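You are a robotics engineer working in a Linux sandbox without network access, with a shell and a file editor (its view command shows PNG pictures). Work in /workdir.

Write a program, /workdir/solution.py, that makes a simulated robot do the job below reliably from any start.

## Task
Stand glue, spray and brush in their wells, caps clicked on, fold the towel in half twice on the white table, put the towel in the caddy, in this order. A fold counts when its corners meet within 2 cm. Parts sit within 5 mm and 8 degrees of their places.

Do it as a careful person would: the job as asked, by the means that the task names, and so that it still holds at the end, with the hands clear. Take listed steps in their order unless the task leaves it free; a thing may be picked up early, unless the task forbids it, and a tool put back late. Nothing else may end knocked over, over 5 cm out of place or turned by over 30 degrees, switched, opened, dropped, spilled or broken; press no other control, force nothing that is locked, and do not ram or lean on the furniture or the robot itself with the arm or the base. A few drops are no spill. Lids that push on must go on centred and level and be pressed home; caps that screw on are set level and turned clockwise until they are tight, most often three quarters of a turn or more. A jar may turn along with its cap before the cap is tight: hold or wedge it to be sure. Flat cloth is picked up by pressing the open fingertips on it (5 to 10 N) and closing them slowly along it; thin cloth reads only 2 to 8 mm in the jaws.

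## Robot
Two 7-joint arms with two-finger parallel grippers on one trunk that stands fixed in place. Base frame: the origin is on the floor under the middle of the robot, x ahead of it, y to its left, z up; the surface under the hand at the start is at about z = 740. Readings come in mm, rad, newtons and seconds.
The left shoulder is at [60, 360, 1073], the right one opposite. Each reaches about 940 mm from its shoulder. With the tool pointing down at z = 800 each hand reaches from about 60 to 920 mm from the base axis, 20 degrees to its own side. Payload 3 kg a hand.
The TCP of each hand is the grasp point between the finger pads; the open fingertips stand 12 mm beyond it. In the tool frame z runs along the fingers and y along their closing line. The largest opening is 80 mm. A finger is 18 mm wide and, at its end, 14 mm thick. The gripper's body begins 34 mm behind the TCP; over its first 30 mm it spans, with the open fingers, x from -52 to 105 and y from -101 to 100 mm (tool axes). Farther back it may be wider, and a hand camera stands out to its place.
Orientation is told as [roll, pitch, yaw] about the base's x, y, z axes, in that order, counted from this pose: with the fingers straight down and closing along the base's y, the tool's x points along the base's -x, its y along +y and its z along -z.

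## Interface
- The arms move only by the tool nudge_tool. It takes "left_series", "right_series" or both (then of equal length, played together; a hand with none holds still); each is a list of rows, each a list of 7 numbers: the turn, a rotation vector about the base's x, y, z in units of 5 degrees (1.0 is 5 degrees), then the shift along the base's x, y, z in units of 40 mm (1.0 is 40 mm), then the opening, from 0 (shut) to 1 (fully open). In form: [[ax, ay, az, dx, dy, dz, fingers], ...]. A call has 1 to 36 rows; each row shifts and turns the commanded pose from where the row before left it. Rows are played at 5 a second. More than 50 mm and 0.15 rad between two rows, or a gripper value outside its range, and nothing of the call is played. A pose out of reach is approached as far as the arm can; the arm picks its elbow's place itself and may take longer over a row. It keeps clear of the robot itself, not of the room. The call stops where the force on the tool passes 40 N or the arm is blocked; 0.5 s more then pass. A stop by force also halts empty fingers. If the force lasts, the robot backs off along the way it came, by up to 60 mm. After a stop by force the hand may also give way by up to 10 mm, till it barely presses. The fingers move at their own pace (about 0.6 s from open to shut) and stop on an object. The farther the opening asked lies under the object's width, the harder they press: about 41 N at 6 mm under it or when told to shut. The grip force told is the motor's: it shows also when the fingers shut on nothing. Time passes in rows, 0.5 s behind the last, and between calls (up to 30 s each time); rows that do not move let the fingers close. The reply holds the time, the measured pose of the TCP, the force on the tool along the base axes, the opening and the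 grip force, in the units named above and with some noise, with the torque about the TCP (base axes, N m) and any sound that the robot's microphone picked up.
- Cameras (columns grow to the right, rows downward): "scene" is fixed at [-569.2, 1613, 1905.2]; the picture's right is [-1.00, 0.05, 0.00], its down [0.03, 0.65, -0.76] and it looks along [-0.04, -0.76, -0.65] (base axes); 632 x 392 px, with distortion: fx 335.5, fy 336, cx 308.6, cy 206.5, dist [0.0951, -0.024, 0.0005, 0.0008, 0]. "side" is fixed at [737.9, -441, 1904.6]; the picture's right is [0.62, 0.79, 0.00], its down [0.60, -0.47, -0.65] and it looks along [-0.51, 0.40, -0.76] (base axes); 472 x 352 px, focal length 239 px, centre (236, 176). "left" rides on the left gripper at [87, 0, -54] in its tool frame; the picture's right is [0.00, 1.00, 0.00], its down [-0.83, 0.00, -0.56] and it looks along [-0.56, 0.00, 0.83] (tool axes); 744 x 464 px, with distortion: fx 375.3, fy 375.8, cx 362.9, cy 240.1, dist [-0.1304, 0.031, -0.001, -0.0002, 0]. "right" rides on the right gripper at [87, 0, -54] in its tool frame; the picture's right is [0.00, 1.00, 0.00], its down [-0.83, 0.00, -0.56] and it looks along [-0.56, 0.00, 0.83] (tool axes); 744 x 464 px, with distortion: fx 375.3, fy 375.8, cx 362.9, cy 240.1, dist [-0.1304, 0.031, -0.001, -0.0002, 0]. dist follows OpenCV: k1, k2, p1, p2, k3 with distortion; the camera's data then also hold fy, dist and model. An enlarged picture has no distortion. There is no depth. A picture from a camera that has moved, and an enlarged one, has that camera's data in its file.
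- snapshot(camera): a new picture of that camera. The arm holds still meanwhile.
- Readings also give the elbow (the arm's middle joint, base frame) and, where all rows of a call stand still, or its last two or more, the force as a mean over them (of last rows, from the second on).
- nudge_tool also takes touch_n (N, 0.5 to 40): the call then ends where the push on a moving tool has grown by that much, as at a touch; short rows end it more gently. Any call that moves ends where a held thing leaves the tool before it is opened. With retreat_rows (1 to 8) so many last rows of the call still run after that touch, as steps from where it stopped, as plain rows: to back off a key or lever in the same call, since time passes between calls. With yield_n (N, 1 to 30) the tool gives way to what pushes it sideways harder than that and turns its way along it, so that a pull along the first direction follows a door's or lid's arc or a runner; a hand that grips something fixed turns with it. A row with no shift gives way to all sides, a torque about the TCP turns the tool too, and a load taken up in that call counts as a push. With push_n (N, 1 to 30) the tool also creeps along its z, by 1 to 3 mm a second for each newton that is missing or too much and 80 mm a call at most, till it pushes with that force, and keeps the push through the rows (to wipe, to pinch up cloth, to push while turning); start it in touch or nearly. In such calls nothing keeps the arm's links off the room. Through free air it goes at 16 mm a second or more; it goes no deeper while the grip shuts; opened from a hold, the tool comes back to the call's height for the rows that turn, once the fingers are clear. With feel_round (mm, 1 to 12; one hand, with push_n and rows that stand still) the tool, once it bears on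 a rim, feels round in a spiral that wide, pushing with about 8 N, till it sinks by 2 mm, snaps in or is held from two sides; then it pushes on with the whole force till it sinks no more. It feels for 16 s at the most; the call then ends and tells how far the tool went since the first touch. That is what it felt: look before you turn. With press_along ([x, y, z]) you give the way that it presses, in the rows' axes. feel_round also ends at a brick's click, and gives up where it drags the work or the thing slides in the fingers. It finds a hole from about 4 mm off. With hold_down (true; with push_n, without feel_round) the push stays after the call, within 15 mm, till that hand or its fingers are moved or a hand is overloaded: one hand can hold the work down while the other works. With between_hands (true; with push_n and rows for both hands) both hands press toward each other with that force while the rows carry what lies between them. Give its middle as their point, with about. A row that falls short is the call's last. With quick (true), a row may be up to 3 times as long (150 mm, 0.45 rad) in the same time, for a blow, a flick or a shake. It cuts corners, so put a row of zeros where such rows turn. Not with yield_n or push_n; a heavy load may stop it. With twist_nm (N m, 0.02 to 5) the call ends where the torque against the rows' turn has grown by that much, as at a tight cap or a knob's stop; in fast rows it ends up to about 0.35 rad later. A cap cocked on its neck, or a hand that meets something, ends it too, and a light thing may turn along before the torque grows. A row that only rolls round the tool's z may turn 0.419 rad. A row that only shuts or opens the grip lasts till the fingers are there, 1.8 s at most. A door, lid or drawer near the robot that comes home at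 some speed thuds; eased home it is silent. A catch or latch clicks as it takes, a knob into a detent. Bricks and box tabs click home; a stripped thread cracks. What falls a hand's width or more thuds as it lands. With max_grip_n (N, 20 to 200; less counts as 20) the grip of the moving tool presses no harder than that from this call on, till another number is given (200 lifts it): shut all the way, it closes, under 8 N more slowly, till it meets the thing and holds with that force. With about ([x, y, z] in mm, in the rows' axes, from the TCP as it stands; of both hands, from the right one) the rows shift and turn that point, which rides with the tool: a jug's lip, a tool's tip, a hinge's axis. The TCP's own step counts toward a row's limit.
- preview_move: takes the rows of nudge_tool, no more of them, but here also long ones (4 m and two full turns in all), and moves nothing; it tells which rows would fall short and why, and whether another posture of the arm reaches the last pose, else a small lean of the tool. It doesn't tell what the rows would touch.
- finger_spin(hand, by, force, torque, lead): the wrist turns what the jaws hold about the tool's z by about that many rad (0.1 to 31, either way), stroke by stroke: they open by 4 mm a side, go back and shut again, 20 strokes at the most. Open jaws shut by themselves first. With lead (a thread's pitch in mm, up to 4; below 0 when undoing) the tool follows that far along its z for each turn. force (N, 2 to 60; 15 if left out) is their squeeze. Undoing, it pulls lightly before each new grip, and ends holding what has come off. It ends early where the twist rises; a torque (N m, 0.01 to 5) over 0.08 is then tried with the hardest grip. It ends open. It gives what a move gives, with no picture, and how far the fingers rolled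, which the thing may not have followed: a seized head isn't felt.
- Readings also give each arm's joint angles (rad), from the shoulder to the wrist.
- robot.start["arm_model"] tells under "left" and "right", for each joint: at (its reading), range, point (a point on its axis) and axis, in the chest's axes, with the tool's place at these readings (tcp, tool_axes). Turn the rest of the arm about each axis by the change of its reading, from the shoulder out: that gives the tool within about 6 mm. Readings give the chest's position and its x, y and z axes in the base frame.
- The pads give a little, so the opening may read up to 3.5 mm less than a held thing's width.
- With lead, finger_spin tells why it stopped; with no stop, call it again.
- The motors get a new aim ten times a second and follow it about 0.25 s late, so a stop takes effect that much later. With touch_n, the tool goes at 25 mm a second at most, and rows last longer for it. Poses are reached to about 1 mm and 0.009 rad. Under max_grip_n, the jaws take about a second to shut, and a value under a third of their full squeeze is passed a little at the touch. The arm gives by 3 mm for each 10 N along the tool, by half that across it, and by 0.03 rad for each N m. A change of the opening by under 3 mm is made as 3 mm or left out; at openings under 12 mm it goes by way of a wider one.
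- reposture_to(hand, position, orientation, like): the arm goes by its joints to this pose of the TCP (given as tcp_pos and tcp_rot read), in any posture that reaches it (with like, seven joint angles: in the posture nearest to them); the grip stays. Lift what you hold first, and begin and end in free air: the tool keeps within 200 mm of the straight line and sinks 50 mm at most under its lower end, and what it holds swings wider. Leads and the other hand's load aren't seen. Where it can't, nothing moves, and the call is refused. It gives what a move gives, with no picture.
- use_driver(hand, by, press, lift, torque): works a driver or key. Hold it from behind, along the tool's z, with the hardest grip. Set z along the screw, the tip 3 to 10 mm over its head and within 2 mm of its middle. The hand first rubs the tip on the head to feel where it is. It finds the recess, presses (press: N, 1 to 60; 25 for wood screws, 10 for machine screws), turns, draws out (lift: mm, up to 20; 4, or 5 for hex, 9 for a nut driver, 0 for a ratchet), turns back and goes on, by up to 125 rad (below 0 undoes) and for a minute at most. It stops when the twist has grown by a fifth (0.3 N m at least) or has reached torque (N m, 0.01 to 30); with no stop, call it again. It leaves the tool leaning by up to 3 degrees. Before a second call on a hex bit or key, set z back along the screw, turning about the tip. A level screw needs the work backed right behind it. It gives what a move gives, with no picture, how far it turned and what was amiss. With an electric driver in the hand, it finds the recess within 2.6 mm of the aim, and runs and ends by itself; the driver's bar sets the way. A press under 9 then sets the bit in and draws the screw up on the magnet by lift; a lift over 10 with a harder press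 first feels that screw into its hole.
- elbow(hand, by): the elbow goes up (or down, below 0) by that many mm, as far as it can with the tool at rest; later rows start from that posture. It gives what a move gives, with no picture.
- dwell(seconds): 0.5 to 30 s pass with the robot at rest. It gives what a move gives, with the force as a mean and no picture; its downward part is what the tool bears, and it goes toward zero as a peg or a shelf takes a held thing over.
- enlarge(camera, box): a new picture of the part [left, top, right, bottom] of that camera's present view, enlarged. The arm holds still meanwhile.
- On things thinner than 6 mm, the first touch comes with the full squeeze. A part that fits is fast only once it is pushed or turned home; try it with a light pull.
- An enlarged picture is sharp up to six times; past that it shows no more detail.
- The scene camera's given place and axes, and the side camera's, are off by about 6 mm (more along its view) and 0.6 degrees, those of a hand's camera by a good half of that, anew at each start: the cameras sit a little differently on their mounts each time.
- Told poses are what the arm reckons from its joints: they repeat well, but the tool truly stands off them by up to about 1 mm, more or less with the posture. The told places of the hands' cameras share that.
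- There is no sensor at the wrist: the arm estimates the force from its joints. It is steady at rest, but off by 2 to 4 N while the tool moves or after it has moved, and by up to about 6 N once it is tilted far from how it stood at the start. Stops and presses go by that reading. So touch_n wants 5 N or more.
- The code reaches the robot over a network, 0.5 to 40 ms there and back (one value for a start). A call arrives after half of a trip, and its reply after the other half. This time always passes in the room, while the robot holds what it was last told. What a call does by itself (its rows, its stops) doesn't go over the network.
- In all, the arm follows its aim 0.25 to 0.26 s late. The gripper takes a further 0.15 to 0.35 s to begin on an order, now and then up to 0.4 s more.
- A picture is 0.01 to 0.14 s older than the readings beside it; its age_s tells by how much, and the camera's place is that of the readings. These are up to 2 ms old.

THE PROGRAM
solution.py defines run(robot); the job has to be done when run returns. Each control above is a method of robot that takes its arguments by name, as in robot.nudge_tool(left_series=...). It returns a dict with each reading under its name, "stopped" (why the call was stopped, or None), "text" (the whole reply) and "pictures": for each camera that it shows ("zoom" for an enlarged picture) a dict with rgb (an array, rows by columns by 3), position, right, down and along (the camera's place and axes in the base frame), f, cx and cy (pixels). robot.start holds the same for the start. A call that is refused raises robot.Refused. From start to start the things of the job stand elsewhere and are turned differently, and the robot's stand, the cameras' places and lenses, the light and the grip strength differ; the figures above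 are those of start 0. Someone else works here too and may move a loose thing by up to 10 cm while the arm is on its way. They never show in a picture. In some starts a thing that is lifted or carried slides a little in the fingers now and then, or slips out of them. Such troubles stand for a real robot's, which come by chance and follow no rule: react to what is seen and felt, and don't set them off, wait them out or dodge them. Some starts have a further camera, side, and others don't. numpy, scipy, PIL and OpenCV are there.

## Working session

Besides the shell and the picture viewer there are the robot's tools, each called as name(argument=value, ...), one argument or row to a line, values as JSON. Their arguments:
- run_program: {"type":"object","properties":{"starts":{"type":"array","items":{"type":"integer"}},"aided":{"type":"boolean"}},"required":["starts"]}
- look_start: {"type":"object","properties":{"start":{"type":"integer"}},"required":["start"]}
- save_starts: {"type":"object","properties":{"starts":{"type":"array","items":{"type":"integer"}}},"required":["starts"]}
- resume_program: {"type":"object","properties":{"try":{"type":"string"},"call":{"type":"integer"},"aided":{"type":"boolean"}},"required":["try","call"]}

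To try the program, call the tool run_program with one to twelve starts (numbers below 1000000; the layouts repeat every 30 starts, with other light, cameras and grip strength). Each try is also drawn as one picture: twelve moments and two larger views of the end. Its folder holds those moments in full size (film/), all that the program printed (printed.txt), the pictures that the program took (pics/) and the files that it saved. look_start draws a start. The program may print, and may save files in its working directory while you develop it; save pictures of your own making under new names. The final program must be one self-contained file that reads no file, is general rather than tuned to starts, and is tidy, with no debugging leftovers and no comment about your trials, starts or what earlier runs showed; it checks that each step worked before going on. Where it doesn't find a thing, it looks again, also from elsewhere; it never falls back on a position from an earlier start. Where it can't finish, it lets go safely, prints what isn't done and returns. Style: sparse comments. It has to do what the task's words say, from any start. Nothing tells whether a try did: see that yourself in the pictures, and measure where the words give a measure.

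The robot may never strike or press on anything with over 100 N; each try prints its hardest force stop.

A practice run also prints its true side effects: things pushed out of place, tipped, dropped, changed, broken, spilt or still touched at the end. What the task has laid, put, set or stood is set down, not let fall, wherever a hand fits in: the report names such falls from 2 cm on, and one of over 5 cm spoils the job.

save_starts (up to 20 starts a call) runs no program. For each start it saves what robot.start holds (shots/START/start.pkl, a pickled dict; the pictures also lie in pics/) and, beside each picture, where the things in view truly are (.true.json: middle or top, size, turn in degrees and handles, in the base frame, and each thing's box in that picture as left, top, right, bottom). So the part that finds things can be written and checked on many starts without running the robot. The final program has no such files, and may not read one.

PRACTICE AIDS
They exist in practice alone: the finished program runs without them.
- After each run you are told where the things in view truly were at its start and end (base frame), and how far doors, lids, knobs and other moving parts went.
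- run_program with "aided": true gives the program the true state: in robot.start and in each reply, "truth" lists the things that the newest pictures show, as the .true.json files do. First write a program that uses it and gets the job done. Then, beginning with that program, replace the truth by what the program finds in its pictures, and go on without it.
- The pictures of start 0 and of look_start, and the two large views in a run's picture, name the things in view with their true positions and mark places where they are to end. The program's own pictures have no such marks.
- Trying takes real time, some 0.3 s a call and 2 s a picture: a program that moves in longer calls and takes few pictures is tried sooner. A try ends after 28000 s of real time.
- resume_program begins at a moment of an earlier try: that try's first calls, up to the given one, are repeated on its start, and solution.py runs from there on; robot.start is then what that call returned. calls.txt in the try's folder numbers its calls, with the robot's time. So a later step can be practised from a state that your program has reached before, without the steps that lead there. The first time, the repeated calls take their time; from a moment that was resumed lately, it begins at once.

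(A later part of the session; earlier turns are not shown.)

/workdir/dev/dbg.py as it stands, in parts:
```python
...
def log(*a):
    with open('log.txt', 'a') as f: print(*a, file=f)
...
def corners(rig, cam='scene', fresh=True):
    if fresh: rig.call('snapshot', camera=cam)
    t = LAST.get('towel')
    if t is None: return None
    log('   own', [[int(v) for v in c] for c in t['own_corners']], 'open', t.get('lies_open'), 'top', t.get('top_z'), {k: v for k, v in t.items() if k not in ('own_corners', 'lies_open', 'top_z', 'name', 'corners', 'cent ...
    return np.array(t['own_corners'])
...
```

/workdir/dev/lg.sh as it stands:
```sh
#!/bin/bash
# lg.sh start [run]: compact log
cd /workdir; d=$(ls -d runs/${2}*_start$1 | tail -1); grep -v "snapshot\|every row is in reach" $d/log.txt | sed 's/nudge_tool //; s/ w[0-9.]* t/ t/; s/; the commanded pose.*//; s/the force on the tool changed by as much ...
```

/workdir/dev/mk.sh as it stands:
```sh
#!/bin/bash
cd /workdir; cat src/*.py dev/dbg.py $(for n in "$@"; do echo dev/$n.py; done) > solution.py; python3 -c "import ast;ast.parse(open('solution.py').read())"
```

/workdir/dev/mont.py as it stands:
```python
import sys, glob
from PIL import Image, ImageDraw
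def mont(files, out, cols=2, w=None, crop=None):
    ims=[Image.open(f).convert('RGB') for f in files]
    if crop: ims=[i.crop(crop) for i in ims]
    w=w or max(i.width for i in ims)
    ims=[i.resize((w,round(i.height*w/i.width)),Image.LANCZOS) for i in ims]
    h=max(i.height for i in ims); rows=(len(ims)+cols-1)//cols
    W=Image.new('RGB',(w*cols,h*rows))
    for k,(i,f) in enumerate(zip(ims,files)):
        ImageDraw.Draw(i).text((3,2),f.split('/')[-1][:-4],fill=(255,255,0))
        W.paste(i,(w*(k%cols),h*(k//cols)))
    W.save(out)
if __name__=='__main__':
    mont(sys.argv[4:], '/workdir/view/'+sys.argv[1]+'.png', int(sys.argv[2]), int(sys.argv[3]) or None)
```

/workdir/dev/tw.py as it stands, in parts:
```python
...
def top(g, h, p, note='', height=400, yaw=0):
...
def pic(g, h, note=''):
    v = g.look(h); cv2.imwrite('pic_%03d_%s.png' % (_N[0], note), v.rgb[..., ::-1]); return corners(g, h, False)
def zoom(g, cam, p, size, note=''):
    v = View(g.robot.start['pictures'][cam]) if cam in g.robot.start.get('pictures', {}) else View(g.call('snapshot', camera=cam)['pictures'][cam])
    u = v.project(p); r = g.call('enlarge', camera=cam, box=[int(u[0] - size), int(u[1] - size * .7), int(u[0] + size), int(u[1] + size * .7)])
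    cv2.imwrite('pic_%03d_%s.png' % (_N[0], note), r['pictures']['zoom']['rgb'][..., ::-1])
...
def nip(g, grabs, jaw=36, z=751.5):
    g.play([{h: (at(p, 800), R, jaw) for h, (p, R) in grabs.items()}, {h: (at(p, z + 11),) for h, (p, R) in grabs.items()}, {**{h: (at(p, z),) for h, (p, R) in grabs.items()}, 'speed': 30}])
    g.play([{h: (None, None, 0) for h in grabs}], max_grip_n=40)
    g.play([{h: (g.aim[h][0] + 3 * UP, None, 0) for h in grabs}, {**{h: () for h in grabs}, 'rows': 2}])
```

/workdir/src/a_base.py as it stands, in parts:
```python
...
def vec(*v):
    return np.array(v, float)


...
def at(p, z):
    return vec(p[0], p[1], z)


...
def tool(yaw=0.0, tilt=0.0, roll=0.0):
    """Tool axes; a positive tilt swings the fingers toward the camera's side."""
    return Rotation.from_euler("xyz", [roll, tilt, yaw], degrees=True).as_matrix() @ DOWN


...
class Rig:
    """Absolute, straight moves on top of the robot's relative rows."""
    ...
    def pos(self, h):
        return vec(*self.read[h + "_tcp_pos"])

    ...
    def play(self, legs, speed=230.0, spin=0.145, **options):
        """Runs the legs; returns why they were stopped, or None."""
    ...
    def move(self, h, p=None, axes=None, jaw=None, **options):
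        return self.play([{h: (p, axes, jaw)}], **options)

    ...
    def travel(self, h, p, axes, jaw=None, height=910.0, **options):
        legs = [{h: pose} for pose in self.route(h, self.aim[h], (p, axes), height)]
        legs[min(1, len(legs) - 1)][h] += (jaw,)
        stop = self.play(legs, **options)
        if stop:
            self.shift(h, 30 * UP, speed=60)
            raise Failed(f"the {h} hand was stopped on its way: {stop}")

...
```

resume_program(
  try="runs/026_start0",
  call=86,
  aided=true,
)

```text
start 0: the program ran to its end; ended at 177 s after 28 calls; force stops 0; side effects: none; picture: runs/027_start0/film.png
truly, at the start (base frame, mm): glue stick middle [535.0, 191.0, 786.0], turned 7.0 degrees; bed spray middle [413.0, 177.0, 792.0], turned 7.0 degrees; nozzle brush middle [487.0, 67.0, 752.0], turned 97.0 degrees; glue cap middle [421.0, 117.0, 757.0], turned 7.0 degrees; spray cap middle [542.0, 132.0, 760.0], turned 7.0 degrees; towel middle [480.0, -156.0, 765.0], its own corners [[434.0, -187.0, 760.0], [498.0, -250.0, 758.0], [407.0, -207.0, 741.0], [508.0, -67.0, 741.0]], 18% lying open; white table top [646.0, -183.0, 740.0], turned -90.0 degrees; caddy top [480.0, 129.0, 744.0], turned 7.0 degrees; caddy middle [476.0, 159.0, 756.0], turned 7.0 degrees; box leaflet middle [935.0, 157.0, 873.0], turned -90.0 degrees; fan carrier middle [636.0, 639.0, 764.0], turned 0.0 degrees
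truly, at the end (base frame, mm): glue stick middle [535.0, 191.0, 786.0], turned 7.0 degrees; bed spray middle [413.0, 177.0, 792.0], turned 7.0 degrees; nozzle brush middle [487.0, 67.0, 752.0], turned 97.0 degrees; glue cap middle [421.0, 117.0, 757.0], turned 7.0 degrees; spray cap middle [542.0, 132.0, 760.0], turned 7.0 degrees; towel middle [456.0, -195.0, 746.0], its own corners [[394.0, -267.0, 748.0], [373.0, -278.0, 741.0], [388.0, -267.0, 742.0], [377.0, -250.0, 741.0]], 27% lying open; white table top [646.0, -183.0, 740.0], turned -90.0 degrees; caddy top [480.0, 129.0, 744.0], turned 7.0 degrees; caddy middle [476.0, 159.0, 756.0], turned 7.0 degrees; fan carrier middle [636.0, 639.0, 764.0], turned 0.0 degrees
```

```bash
cd /workdir; W=230 dev/lg.sh 0 | grep -v enlarge | uniq; python3 dev/mont.py a 5 384 runs/027_start0/pic_* runs/027_start0/top_*; tail -1 runs/027_start0/calls.txt
```

```text
   own [[669, -269, 741], [666, -268, 754], [364, -280, 742], [355, -269, 741]] open 0.5 top 756.0 {}
#2 t151.2 | R [664.6, -256.5, 800.0] r[4, 0, 90] F[1.0, 0.3, 1.4] w41.4 g0
#3 t152.5 | R [665.2, -256.7, 754.6] r[3, 0, 90] F[-0.8, -2.2, 6.7] w41.4 g0
#4 t153.7 | R [665.8, -256.7, 755.2] r[4, 0, 90] F[2.2, -0.7, 7.6] w2.2 g40
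#5 t154.8 | R [665.0, -256.7, 755.0] r[4, 0, 90] F[1.6, 0.0, 3.1] w2.2 g39
   own [[670, -263, 741], [666, -250, 754], [381, -290, 743], [369, -275, 741]] open 0.5 top 765.0 {}
#7 t156.0 | R [665.0, -257.0, 764.4] r[0, -12, 90] F[-0.3, -0.9, -2.0] w2.2 g39
#8 t158.6 | L [674.9, -83.0, 859.7] r[-4, -20, -90] F[0.1, -0.8, 0.6] w41.7 g0
   own [[676, -258, 748], [665, -251, 765], [381, -290, 743], [369, -275, 741]] open 0.49 top 773.0 {}
#10 t160.2 | L [675.4, -144.2, 756.2] r[-3, -20, -90] F[-0.2, -1.2, 3.9] w41.7 g0
#11 t162.1 | L [675.1, -144.0, 756.3] r[-4, -20, -90] F[-1.4, -2.2, 5.3] w2.2 g41
#12 t163.2 | L [674.7, -143.6, 757.1] r[-4, -20, -90] F[-0.2, -3.0, 0.4] w2.2 g41
   own [[677, -257, 748], [665, -250, 765], [389, -266, 743], [378, -249, 741]] open 0.47 top 770.0 {}
#14 t165.0 | L [594.8, -144.4, 847.2] r[-4, -20, -90] F[-1.1, -1.7, -0.6] w2.2 g41 | R [588.5, -257.6, 847.4] r[0, -12, 90] F[1.7, 0.4, -0.9] w2.2 g39
   own [[599, -262, 832], [589, -251, 848], [389, -266, 743], [378, -249, 741]] open 0.35 top 858.0 {}
#17 t167.7 | L [410.9, -146.5, 775.3] r[-4, -20, -90] F[-0.2, -0.8, -0.8] w2.2 g41 | R [411.0, -259.8, 775.3] r[0, -12, 90] F[1.5, 0.0, 0.9] w2.2 g39
   own [[419, -265, 760], [412, -253, 775], [388, -266, 743], [377, -250, 741]] open 0.25 top 786.0 {}
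[ 0.435  0.726  0.476  2.089 -0.072  0.182 -0.74 ] [ 0.141  0.274  0.225  2.723  1.033  0.154 -2.239] [283.9, 214.0, 1260.0] [218.8, -319.0, 1355.1]
#22 t169.2 | L [410.7, -146.4, 775.3] r[-4, -20, -90] F[-0.3, -0.3, -0.9] w20.2 g0 | R [410.9, -259.9, 775.2] r[0, -12, 90] F[0.9, 0.3, -0.1] w20.2 g0
#23 t170.9 | L [411.2, -106.2, 859.5] r[-4, -20, -90] F[0.6, -1.7, -0.7] w20.2 g0 | R [411.0, -299.7, 859.8] r[0, -12, 90] F[1.2, -0.9, -2.3] w20.2 g0
#24 t173.8 | L [449.9, 300.0, 949.2] r[0, 0, -90] F[-0.1, -1.1, -1.0] w20.2 g0
#25 t176.8 | R [495.6, -199.9, 1004.5] r[0, 25, 0] F[3.6, -2.3, 1.0] w79.5 g0
   own [[394, -267, 748], [373, -278, 741], [388, -267, 742], [377, -250, 741]] open 0.27 top 772.0 {}
114 177.0 s enlarge
```

View /workdir/view/a.png

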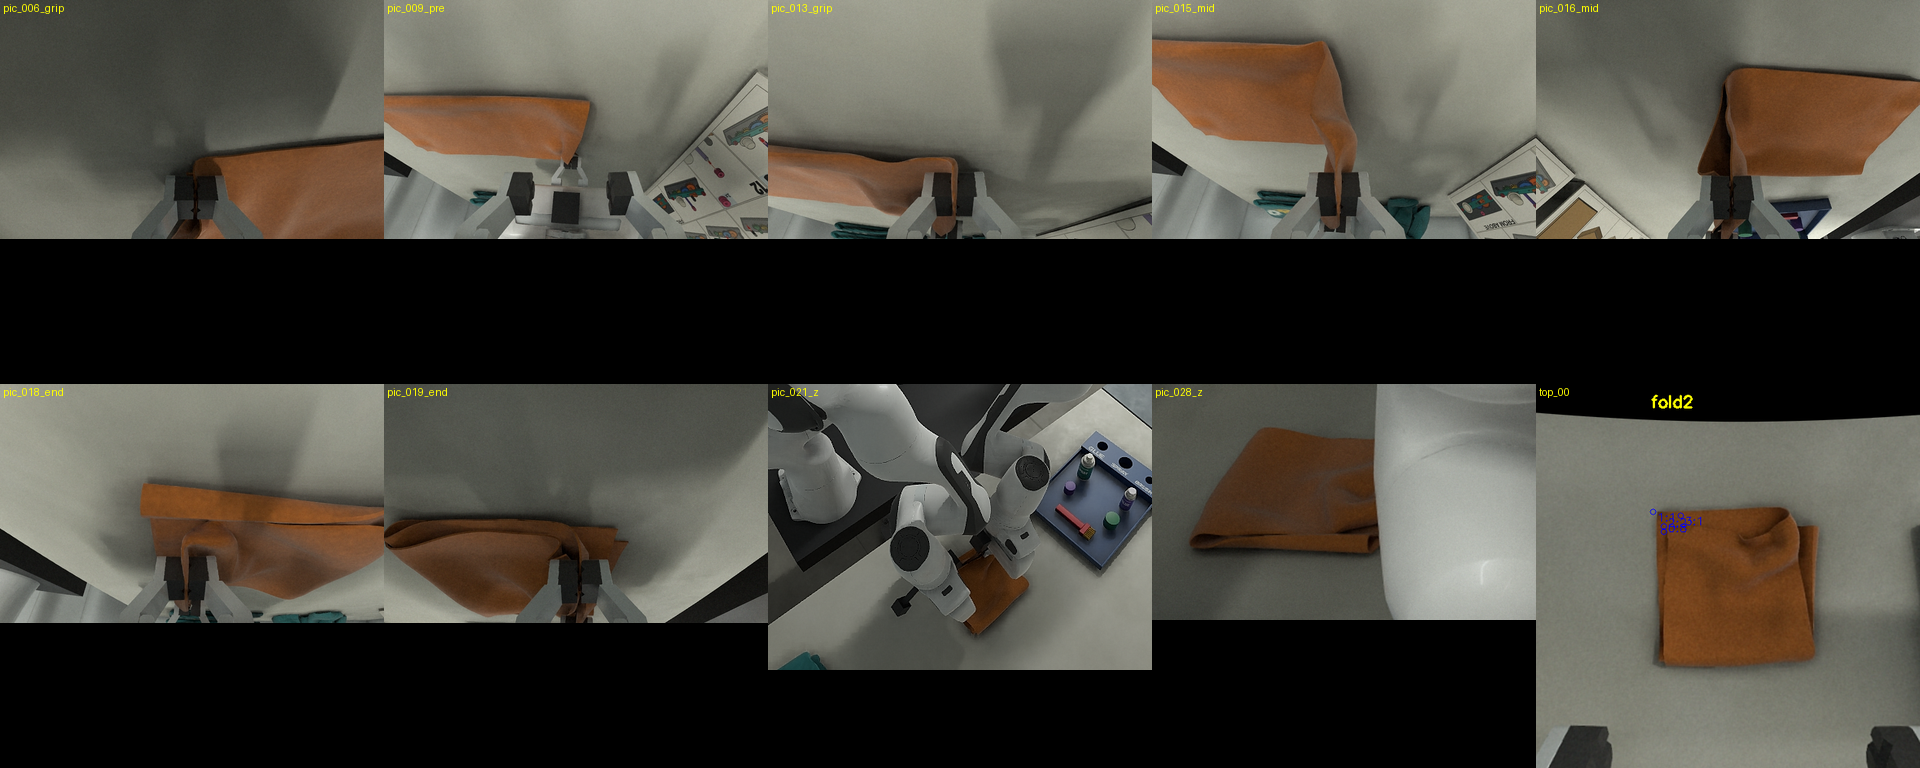

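```bash
cd /workdir; cat > dev/e20.py <<'E'
def rel(c): return np.round(c - c.mean(0)).astype(int).tolist()
def run(robot):
    g = Rig(robot); h = 'left'
    c = corners(g, 'right'); log('REL', rel(c))
    g.travel('right', vec(420, -480, 800), tool(90, -20))
    g.move('right', vec(430, -470, 800), tool(90, -20))
    p = vec(526 - 8, -195, 0); R = tool(-90, 0, -5)
    g.travel(h, at(p, 800), R, 56, height=850)
    nip(g, {h: (p, R)}, 56, 753)
    log('REL', rel(pic(g, h, 'grip')))
    g.play([{h: (at(p + (-25, 0, 0), 800),)}, {h: (at(p + (-70, 0, 0), 870),)}, {h: (at(p + (-110, 0, 0), 930),)}], speed=100)
    log('REL', rel(pic(g, h, 'hang'))); zoom(g, 'scene', g.pos(h) - (0, 0, 80), 25, 'z'); pic(g, 'right', 'side')
    x0 = 400
    g.play([{h: (vec(x0 - 30, -195, 900),)}, {h: (vec(x0 + 10, -195, 875),)}], speed=100)
    log('REL', rel(pic(g, 'right', 'side')))
    g.play([{h: (vec(x0 + 70, -195, 840),)}], speed=100)
    log('REL', rel(pic(g, 'right', 'side')))
    g.play([{h: (vec(x0 + 120, -195, 795),)}, {h: (vec(x0 + 140, -195, 765),)}], speed=100)
    log('REL', rel(pic(g, 'right', 'side')))
    g.play([{h: (None, None, 30)}])
    g.play([{h: (g.aim[h][0] + (10, 0, 30),)}, {h: (g.aim[h][0] + (10, 0, 100),)}], speed=100)
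    pic(g, 'right', 'side')
    g.travel('left', vec(450, 300, 950), tool(-90))
    log('REL', rel(top(g, 'right', vec(470, -200), 'laid', 350, 0)))
E
dev/mk.sh tw e20
```

```text
(no output)
```

resume_program(
  try="runs/027_start0",
  call=114,
  aided=true,
)

```text
start 0: the program ran to its end; ended at 208 s after 25 calls; force stops 0; side effects: none; picture: runs/028_start0/film.png
truly, at the start (base frame, mm): glue stick middle [535.0, 191.0, 786.0], turned 7.0 degrees; bed spray middle [413.0, 177.0, 792.0], turned 7.0 degrees; nozzle brush middle [487.0, 67.0, 752.0], turned 97.0 degrees; glue cap middle [421.0, 117.0, 757.0], turned 7.0 degrees; spray cap middle [542.0, 132.0, 760.0], turned 7.0 degrees; towel middle [480.0, -156.0, 765.0], its own corners [[434.0, -187.0, 760.0], [498.0, -250.0, 758.0], [407.0, -207.0, 741.0], [508.0, -67.0, 741.0]], 18% lying open; white table top [646.0, -183.0, 740.0], turned -90.0 degrees; caddy top [480.0, 129.0, 744.0], turned 7.0 degrees; caddy middle [476.0, 159.0, 756.0], turned 7.0 degrees; box leaflet middle [935.0, 157.0, 873.0], turned -90.0 degrees; fan carrier middle [636.0, 639.0, 764.0], turned 0.0 degrees
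truly, at the end (base frame, mm): glue stick middle [535.0, 191.0, 786.0], turned 7.0 degrees; bed spray middle [413.0, 177.0, 792.0], turned 7.0 degrees; nozzle brush middle [487.0, 67.0, 752.0], turned 97.0 degrees; glue cap middle [421.0, 117.0, 757.0], turned 7.0 degrees; spray cap middle [542.0, 132.0, 760.0], turned 7.0 degrees; towel middle [492.0, -196.0, 745.0], its own corners [[442.0, -279.0, 746.0], [418.0, -278.0, 741.0], [418.0, -272.0, 743.0], [432.0, -242.0, 741.0]], 26% lying open; white table top [646.0, -183.0, 740.0], turned -90.0 degrees; caddy top [480.0, 129.0, 744.0], turned 7.0 degrees; caddy middle [476.0, 159.0, 756.0], turned 7.0 degrees; fan carrier middle [636.0, 639.0, 764.0], turned 0.0 degrees; winder leaflet middle [935.0, -293.0, 873.0], turned -90.0 degrees
```

```bash
cd /workdir; W=200 dev/lg.sh 0 | grep -v "enlarge" | uniq; python3 dev/mont.py a 5 384 runs/028_start0/pic_* runs/028_start0/top_*; tail -1 runs/028_start0/calls.txt
```

```text
   own [[394, -267, 748], [373, -278, 741], [388, -267, 742], [377, -250, 741]] open 0.27 top 772.0 {}
REL [[11, -2, 5], [-10, -12, -2], [5, -2, -1], [-6, 16, -2]]
#2 t181.2 | R [419.8, -480.2, 799.8] r[0, -20, 90] F[0.4, 0.4, 2.3] w79.5 g0
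#3 t181.9 | R [430.2, -470.6, 799.1] r[0, -20, 90] F[0.3, -0.3, -1.3] w79.5 g0
#4 t185.3 | L [517.7, -194.7, 800.0] r[-5, 0, -90] F[-1.7, -1.5, -0.4] w56.3 g0
#5 t186.6 | L [518.6, -194.9, 755.1] r[-5, 0, -90] F[0.1, -1.1, 2.1] w56.3 g0
#6 t188.4 | L [518.4, -195.5, 755.5] r[-5, 0, -90] F[0.0, -1.5, 5.0] w3.9 g36
#7 t189.5 | L [518.1, -194.7, 756.5] r[-5, 0, -90] F[0.6, -1.9, 1.9] w3.6 g35
   own [[413, -266, 746], [393, -277, 741], [400, -267, 743], [388, -249, 741]] open 0.23 top 774.0 {}
REL [[14, -1, 3], [-6, -12, -2], [2, -2, 0], [-10, 16, -2]]
#9 t192.6 | L [408.2, -194.1, 929.3] r[-5, 0, -90] F[-0.2, -0.9, -2.5] w3.6 g35
   own [[407, -270, 815], [413, -266, 790], [423, -254, 785], [431, -239, 769]] open 0.08 top 945.0 {}
REL [[-12, -13, 25], [-6, -9, 0], [4, 3, -5], [12, 18, -21]]
   own [[411, -270, 815], [418, -264, 789], [423, -255, 786], [435, -236, 769]] open 0.08 top 945.0 {}
#14 t194.7 | L [410.3, -195.3, 874.9] r[-5, 0, -90] F[-0.7, -0.4, -0.5] w3.6 g35
   own [[392, -272, 762], [390, -268, 741], [389, -265, 741], [397, -241, 741]] open 0.1 top 890.0 {}
REL [[0, -10, 16], [-2, -6, -5], [-3, -4, -5], [5, 20, -5]]
#16 t196.1 | L [469.7, -194.7, 840.3] r[-5, 0, -90] F[-0.8, -1.6, -0.4] w3.6 g35
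   own [[419, -276, 748], [396, -276, 741], [399, -270, 742], [412, -237, 741]] open 0.16 top 855.0 {}
REL [[12, -11, 5], [-10, -11, -2], [-8, -5, -1], [6, 28, -2]]
#18 t198.1 | L [540.1, -194.2, 765.5] r[-5, 0, -90] F[0.5, -2.0, 0.2] w3.6 g35
   own [[443, -279, 747], [418, -278, 741], [419, -272, 743], [432, -242, 741]] open 0.23 top 781.0 {}
REL [[15, -11, 4], [-10, -10, -2], [-9, -4, 0], [4, 26, -2]]
#20 t199.4 | L [540.1, -194.3, 765.5] r[-5, 0, -90] F[0.4, -2.1, -1.0] w29.7 g0
#21 t201.1 | L [550.3, -194.2, 865.4] r[-5, 0, -90] F[0.0, -1.5, -1.8] w29.7 g0
   own [[442, -279, 746], [418, -278, 741], [418, -272, 743], [432, -242, 741]] open 0.26 top 764.0 {}
#23 t204.4 | L [450.2, 299.5, 950.5] r[0, -1, -90] F[-0.2, -1.6, -0.1] w29.7 g0
#24 t208.3 | R [526.3, -200.5, 1003.5] r[0, 25, 0] F[2.2, -1.3, 0.4] w79.5 g0
   own [[442, -279, 746], [418, -278, 741], [418, -272, 743], [432, -242, 741]] open 0.26 top 764.0 {}
REL [[14, -11, 3], [-10, -10, -2], [-10, -4, 0], [4, 26, -2]]
139 208.4 s snapshot
```

View /workdir/view/a.png

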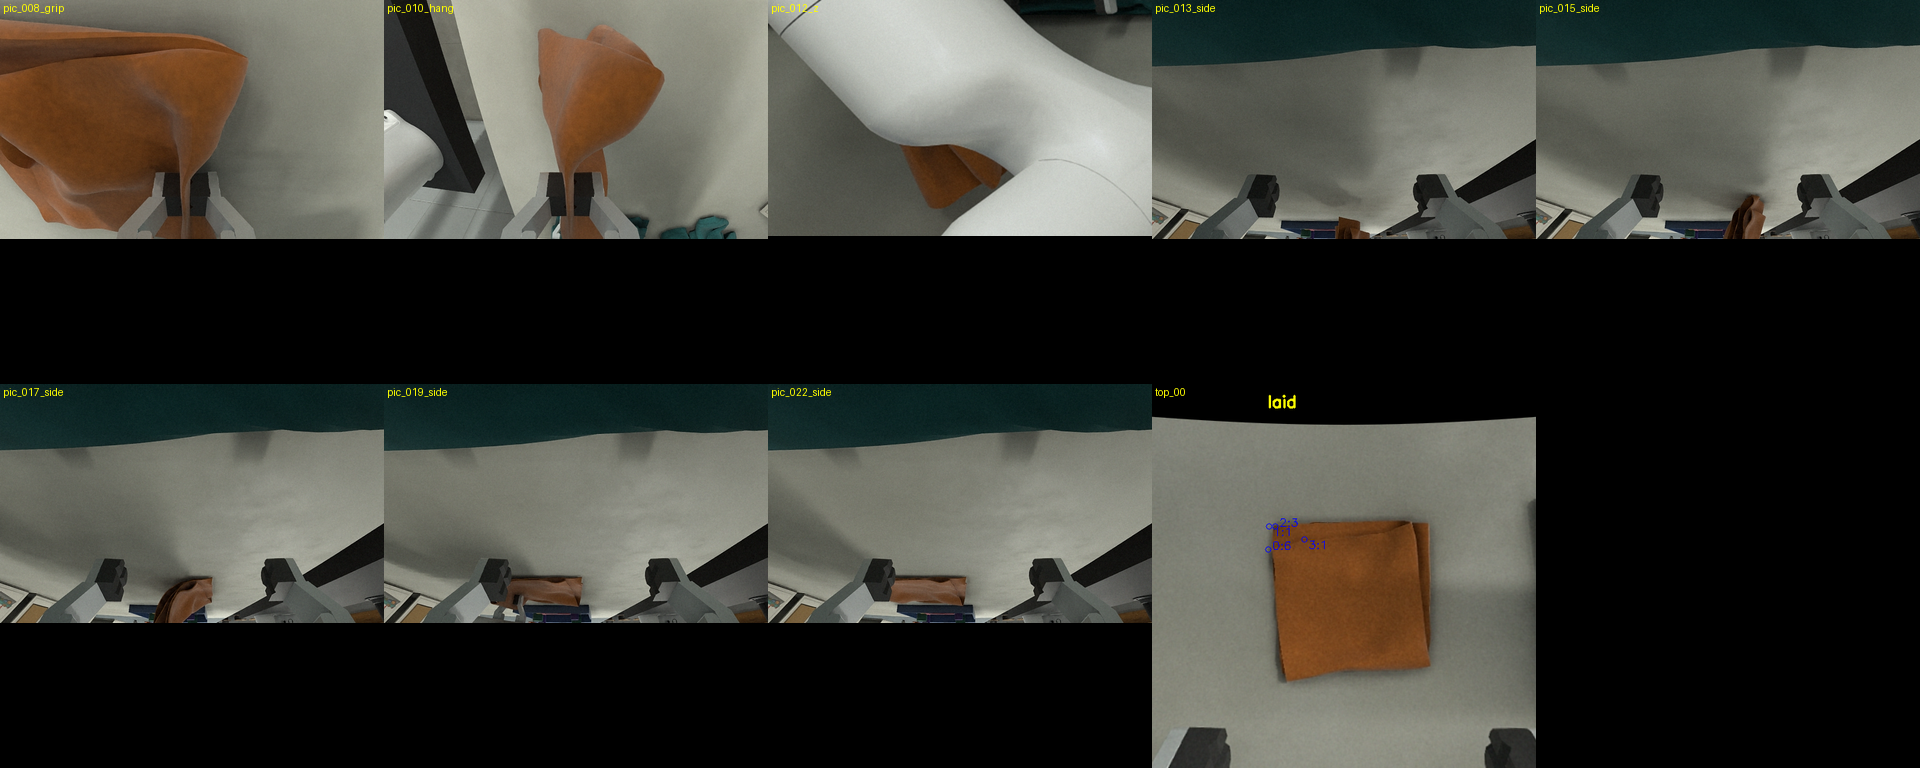

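```bash
cd /workdir; ls; ls src dev; wc -l src/*.py; cat src/a_base.py
```

```text
dev
pics
runs
shots
solution.py
src
start0
view
dev:
base0.py
cal0.py
dbg.py
e1.py
e10.py
e11.py
e12.py
e13.py
e14.py
e15.py
e16.py
e17.py
e18.py
e19.py
e2.py
e20.py
e3.py
e4.py
e5.py
e6.py
e7.py
e8.py
e9.py
fit0.py
fit1.py
fit2.py
fit3.py
last.sh
lg.sh
lib.py
mk.sh
mont.py
rect.py
sm.py
t1.py
tops.py
truth0.py
tw.py

src:
a_base.py
b_view.py
c_things.py
d_stow.py
  227 src/a_base.py
  120 src/b_view.py
  319 src/c_things.py
  354 src/d_stow.py
 1020 total
"""Stow glue, spray and brush in the caddy, fold the towel twice and lay it in the tray."""
import itertools
import math
import re

import cv2
import numpy as np
from scipy import ndimage
from scipy.optimize import least_squares
from scipy.spatial.transform import Rotation

HANDS = ("left", "right")
SIDE = {"left": 1.0, "right": -1.0}
OTHER = {"left": "right", "right": "left"}
DOWN = np.diag([-1.0, 1.0, -1.0])
UP = np.array([0.0, 0.0, 1.0])
TABLE = 740.0
TIP = 12.0
FULL = 80.0
LENS = np.array([87.0, 0.0, -54.0])


class Failed(Exception):
    """A step that could not be brought about."""


# ---------------------------------------------------------------- geometry

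def vec(*v):
    return np.array(v, float)


def norm(v):
    return float(np.linalg.norm(v))


def unit(v):
    return np.asarray(v, float) / max(norm(v), 1e-9)


def at(p, z):
    return vec(p[0], p[1], z)


def heading(v):
    return math.degrees(math.atan2(v[1], v[0]))


def toward(degrees):
    return vec(math.cos(math.radians(degrees)), math.sin(math.radians(degrees)), 0)


def wrap(degrees, period=360.0):
    return (degrees + period / 2) % period - period / 2


def turn(axis, degrees):
    return Rotation.from_rotvec(unit(axis) * degrees, degrees=True).as_matrix()


def tool(yaw=0.0, tilt=0.0, roll=0.0):
    """Tool axes; a positive tilt swings the fingers toward the camera's side."""
    return Rotation.from_euler("xyz", [roll, tilt, yaw], degrees=True).as_matrix() @ DOWN


def twist(a, b):
    return Rotation.from_matrix(b @ a.T).as_rotvec()


def spun(rotvec):
    return Rotation.from_rotvec(rotvec).as_matrix()


def shoulder(h):
    return vec(60, 360 * SIDE[h], 1073)


def angles(h, p, axes):
    """Yaw, tilt and roll of a tool, the yaw counted within the range of that hand's wrist."""
    roll, tilt, yaw = Rotation.from_matrix(axes @ DOWN).as_euler("xyz", degrees=True)
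    middle = heading(p - shoulder(h)) - 45 * SIDE[h]
    return vec(middle + wrap(yaw - middle), tilt, roll)


def sweep(h, start, end):
    """Poses that lead from one pose to another the way round that the wrist allows."""
    a, b = angles(h, *start), angles(h, *end)
    count = max(1, math.ceil(max(abs(b - a)) / 40))
    return [(start[0] + f * (end[0] - start[0]), tool(*(a + f * (b - a)))) for f in np.linspace(0, 1, count + 1)[1:]]


def climb(score, start, steps, rounds):
    """Pattern search for the best score; the steps are halved after each round."""
    best, top = vec(*start), score(vec(*start))
    for moves in (np.diag(steps) / 2 ** k for k in range(rounds)):
        for _ in range(12):
            value, trial = max(((score(best + m), best + m) for m in (*moves, *-moves)), key=lambda t: t[0])
            if value <= top:
                break
            top, best = value, trial
    return best, top


# ---------------------------------------------------------------- motion

class Rig:
    """Absolute, straight moves on top of the robot's relative rows."""

    def __init__(self, robot):
        self.robot = robot
        self.read = robot.start
        self.aim, self.clicks = {}, 0
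        self.jaw = {h: min(FULL, self.width(h)) for h in HANDS}
        self.mount = {h: np.zeros(6) for h in HANDS}
        for h in HANDS:
            self.sync(h)

    def pos(self, h):
        return vec(*self.read[h + "_tcp_pos"])

    def axes(self, h):
        return Rotation.from_euler("xyz", self.read[h + "_tcp_rot"]).as_matrix() @ DOWN

    def width(self, h):
        return float(self.read[h + "_gripper_width"])

    def force(self, h):
        return vec(*self.read[h + "_wrist_force"])

    def joints(self, h):
        return vec(*self.read[h + "_joint angles"])

    def sync(self, h):
        self.aim[h] = (self.pos(h), self.axes(h))

    def call(self, name, **args):
        reply = getattr(self.robot, name)(**args)
        if "left_tcp_pos" in reply:
            self.read = reply
        self.clicks += len(re.findall("heard:.*(?:snap|click)", reply["text"]))
        return reply

    def rows(self, legs, speed, spin):
        """Rows for legs of the form {hand: (position, axes, opening)}; None keeps a value."""
        hands = [h for h in HANDS if any(h in leg for leg in legs)]
        state = {h: (*self.aim[h], self.jaw[h]) for h in hands}
        rows = {h: [] for h in hands}
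        for leg in legs:
            count, goal = leg.get("rows", 1), {}
            for h in hands:
                wish = (*leg.get(h, ()), None, None, None)
                goal[h] = tuple(old if new is None else new for old, new in zip(state[h], wish))
                count = max(count, math.ceil(norm(goal[h][0] - state[h][0]) * 5 / leg.get("speed", speed) - 1e-6),
                            math.ceil(norm(twist(state[h][1], goal[h][1])) / spin - 1e-6))
            for h in hands:
                step = [*np.degrees(twist(state[h][1], goal[h][1])) / (5 * count),
                        *(goal[h][0] - state[h][0]) / (40 * count)]
                jaws = np.linspace(state[h][2], goal[h][2], count + 1)[1:] if leg.get("slow") else [goal[h][2]] * count
                rows[h] += [[*map(float, step), float(np.clip(j / FULL, 0, 1))] for j in jaws]
            state = goal
        return rows

    def play(self, legs, speed=230.0, spin=0.145, **options):
        """Runs the legs; returns why they were stopped, or None."""
        rows = self.rows(legs, speed, spin)
        total = len(next(iter(rows.values())))
        size = math.ceil(total / math.ceil(total / 36))
        for first in range(0, total, size):
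            part = {h: r[first:first + size] for h, r in rows.items()}
            reply = self.call("nudge_tool", **{h + "_series": r for h, r in part.items()}, **options)
            for h, r in part.items():
                p, axes = self.aim[h]
                for row in r:
                    p = p + 40 * vec(*row[3:6])
                    axes = Rotation.from_rotvec(5 * vec(*row[:3]), degrees=True).as_matrix() @ axes
                self.aim[h] = (p, axes)
                self.jaw[h] = FULL * (r[0] if reply["stopped"] else r[-1])[6]
                if reply["stopped"] or "push_n" in options or h + " hand out of reach" in reply["text"]:
                    self.sync(h)
            if reply["stopped"]:
                return reply["stopped"]
        return None

    def move(self, h, p=None, axes=None, jaw=None, **options):
        return self.play([{h: (p, axes, jaw)}], **options)

    def shift(self, h, by, **options):
        return self.move(h, self.aim[h][0] + by, **options)

    def grip(self, h, jaw, **options):
        self.play([{h: (None, None, jaw)}], **options)
        return self.width(h)

    def wait(self, seconds):
        self.call("dwell", seconds=seconds)

    def reaches(self, h, poses):
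        rows, last = [], self.aim[h]
        for pose in poses:
            rows.append([*map(float, np.degrees(twist(last[1], pose[1])) / 5), *map(float, (pose[0] - last[0]) / 40), 1.0])
            last = pose
        try:
            return "every row is in reach" in self.call("preview_move", **{h + "_series": rows})["text"]
        except self.robot.Refused:
            return False

    def route(self, h, start, end, height):
        """Up to a height, across and down."""
        over = [(at(p, max(p[2], height)), axes) for p, axes in (start, end)]
        poses = [over[0], *sweep(h, *over), end]
        return [b for a, b in zip([start, *poses], poses) if norm(a[0] - b[0]) + norm(twist(a[1], b[1])) > 1e-4] or [end]

    def travel(self, h, p, axes, jaw=None, height=910.0, **options):
        legs = [{h: pose} for pose in self.route(h, self.aim[h], (p, axes), height)]
        legs[min(1, len(legs) - 1)][h] += (jaw,)
        stop = self.play(legs, **options)
        if stop:
            self.shift(h, 30 * UP, speed=60)
            raise Failed(f"the {h} hand was stopped on its way: {stop}")

    def park(self, h):
        self.travel(h, vec(330, 560 * SIDE[h], 1020), tool(), FULL)

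    def look(self, h):
        view = View(self.call("snapshot", camera=h)["pictures"][h]).mount(self.mount[h])
        view.mask_fingers(self.pos(h), self.axes(h), self.width(h))
        return view
```

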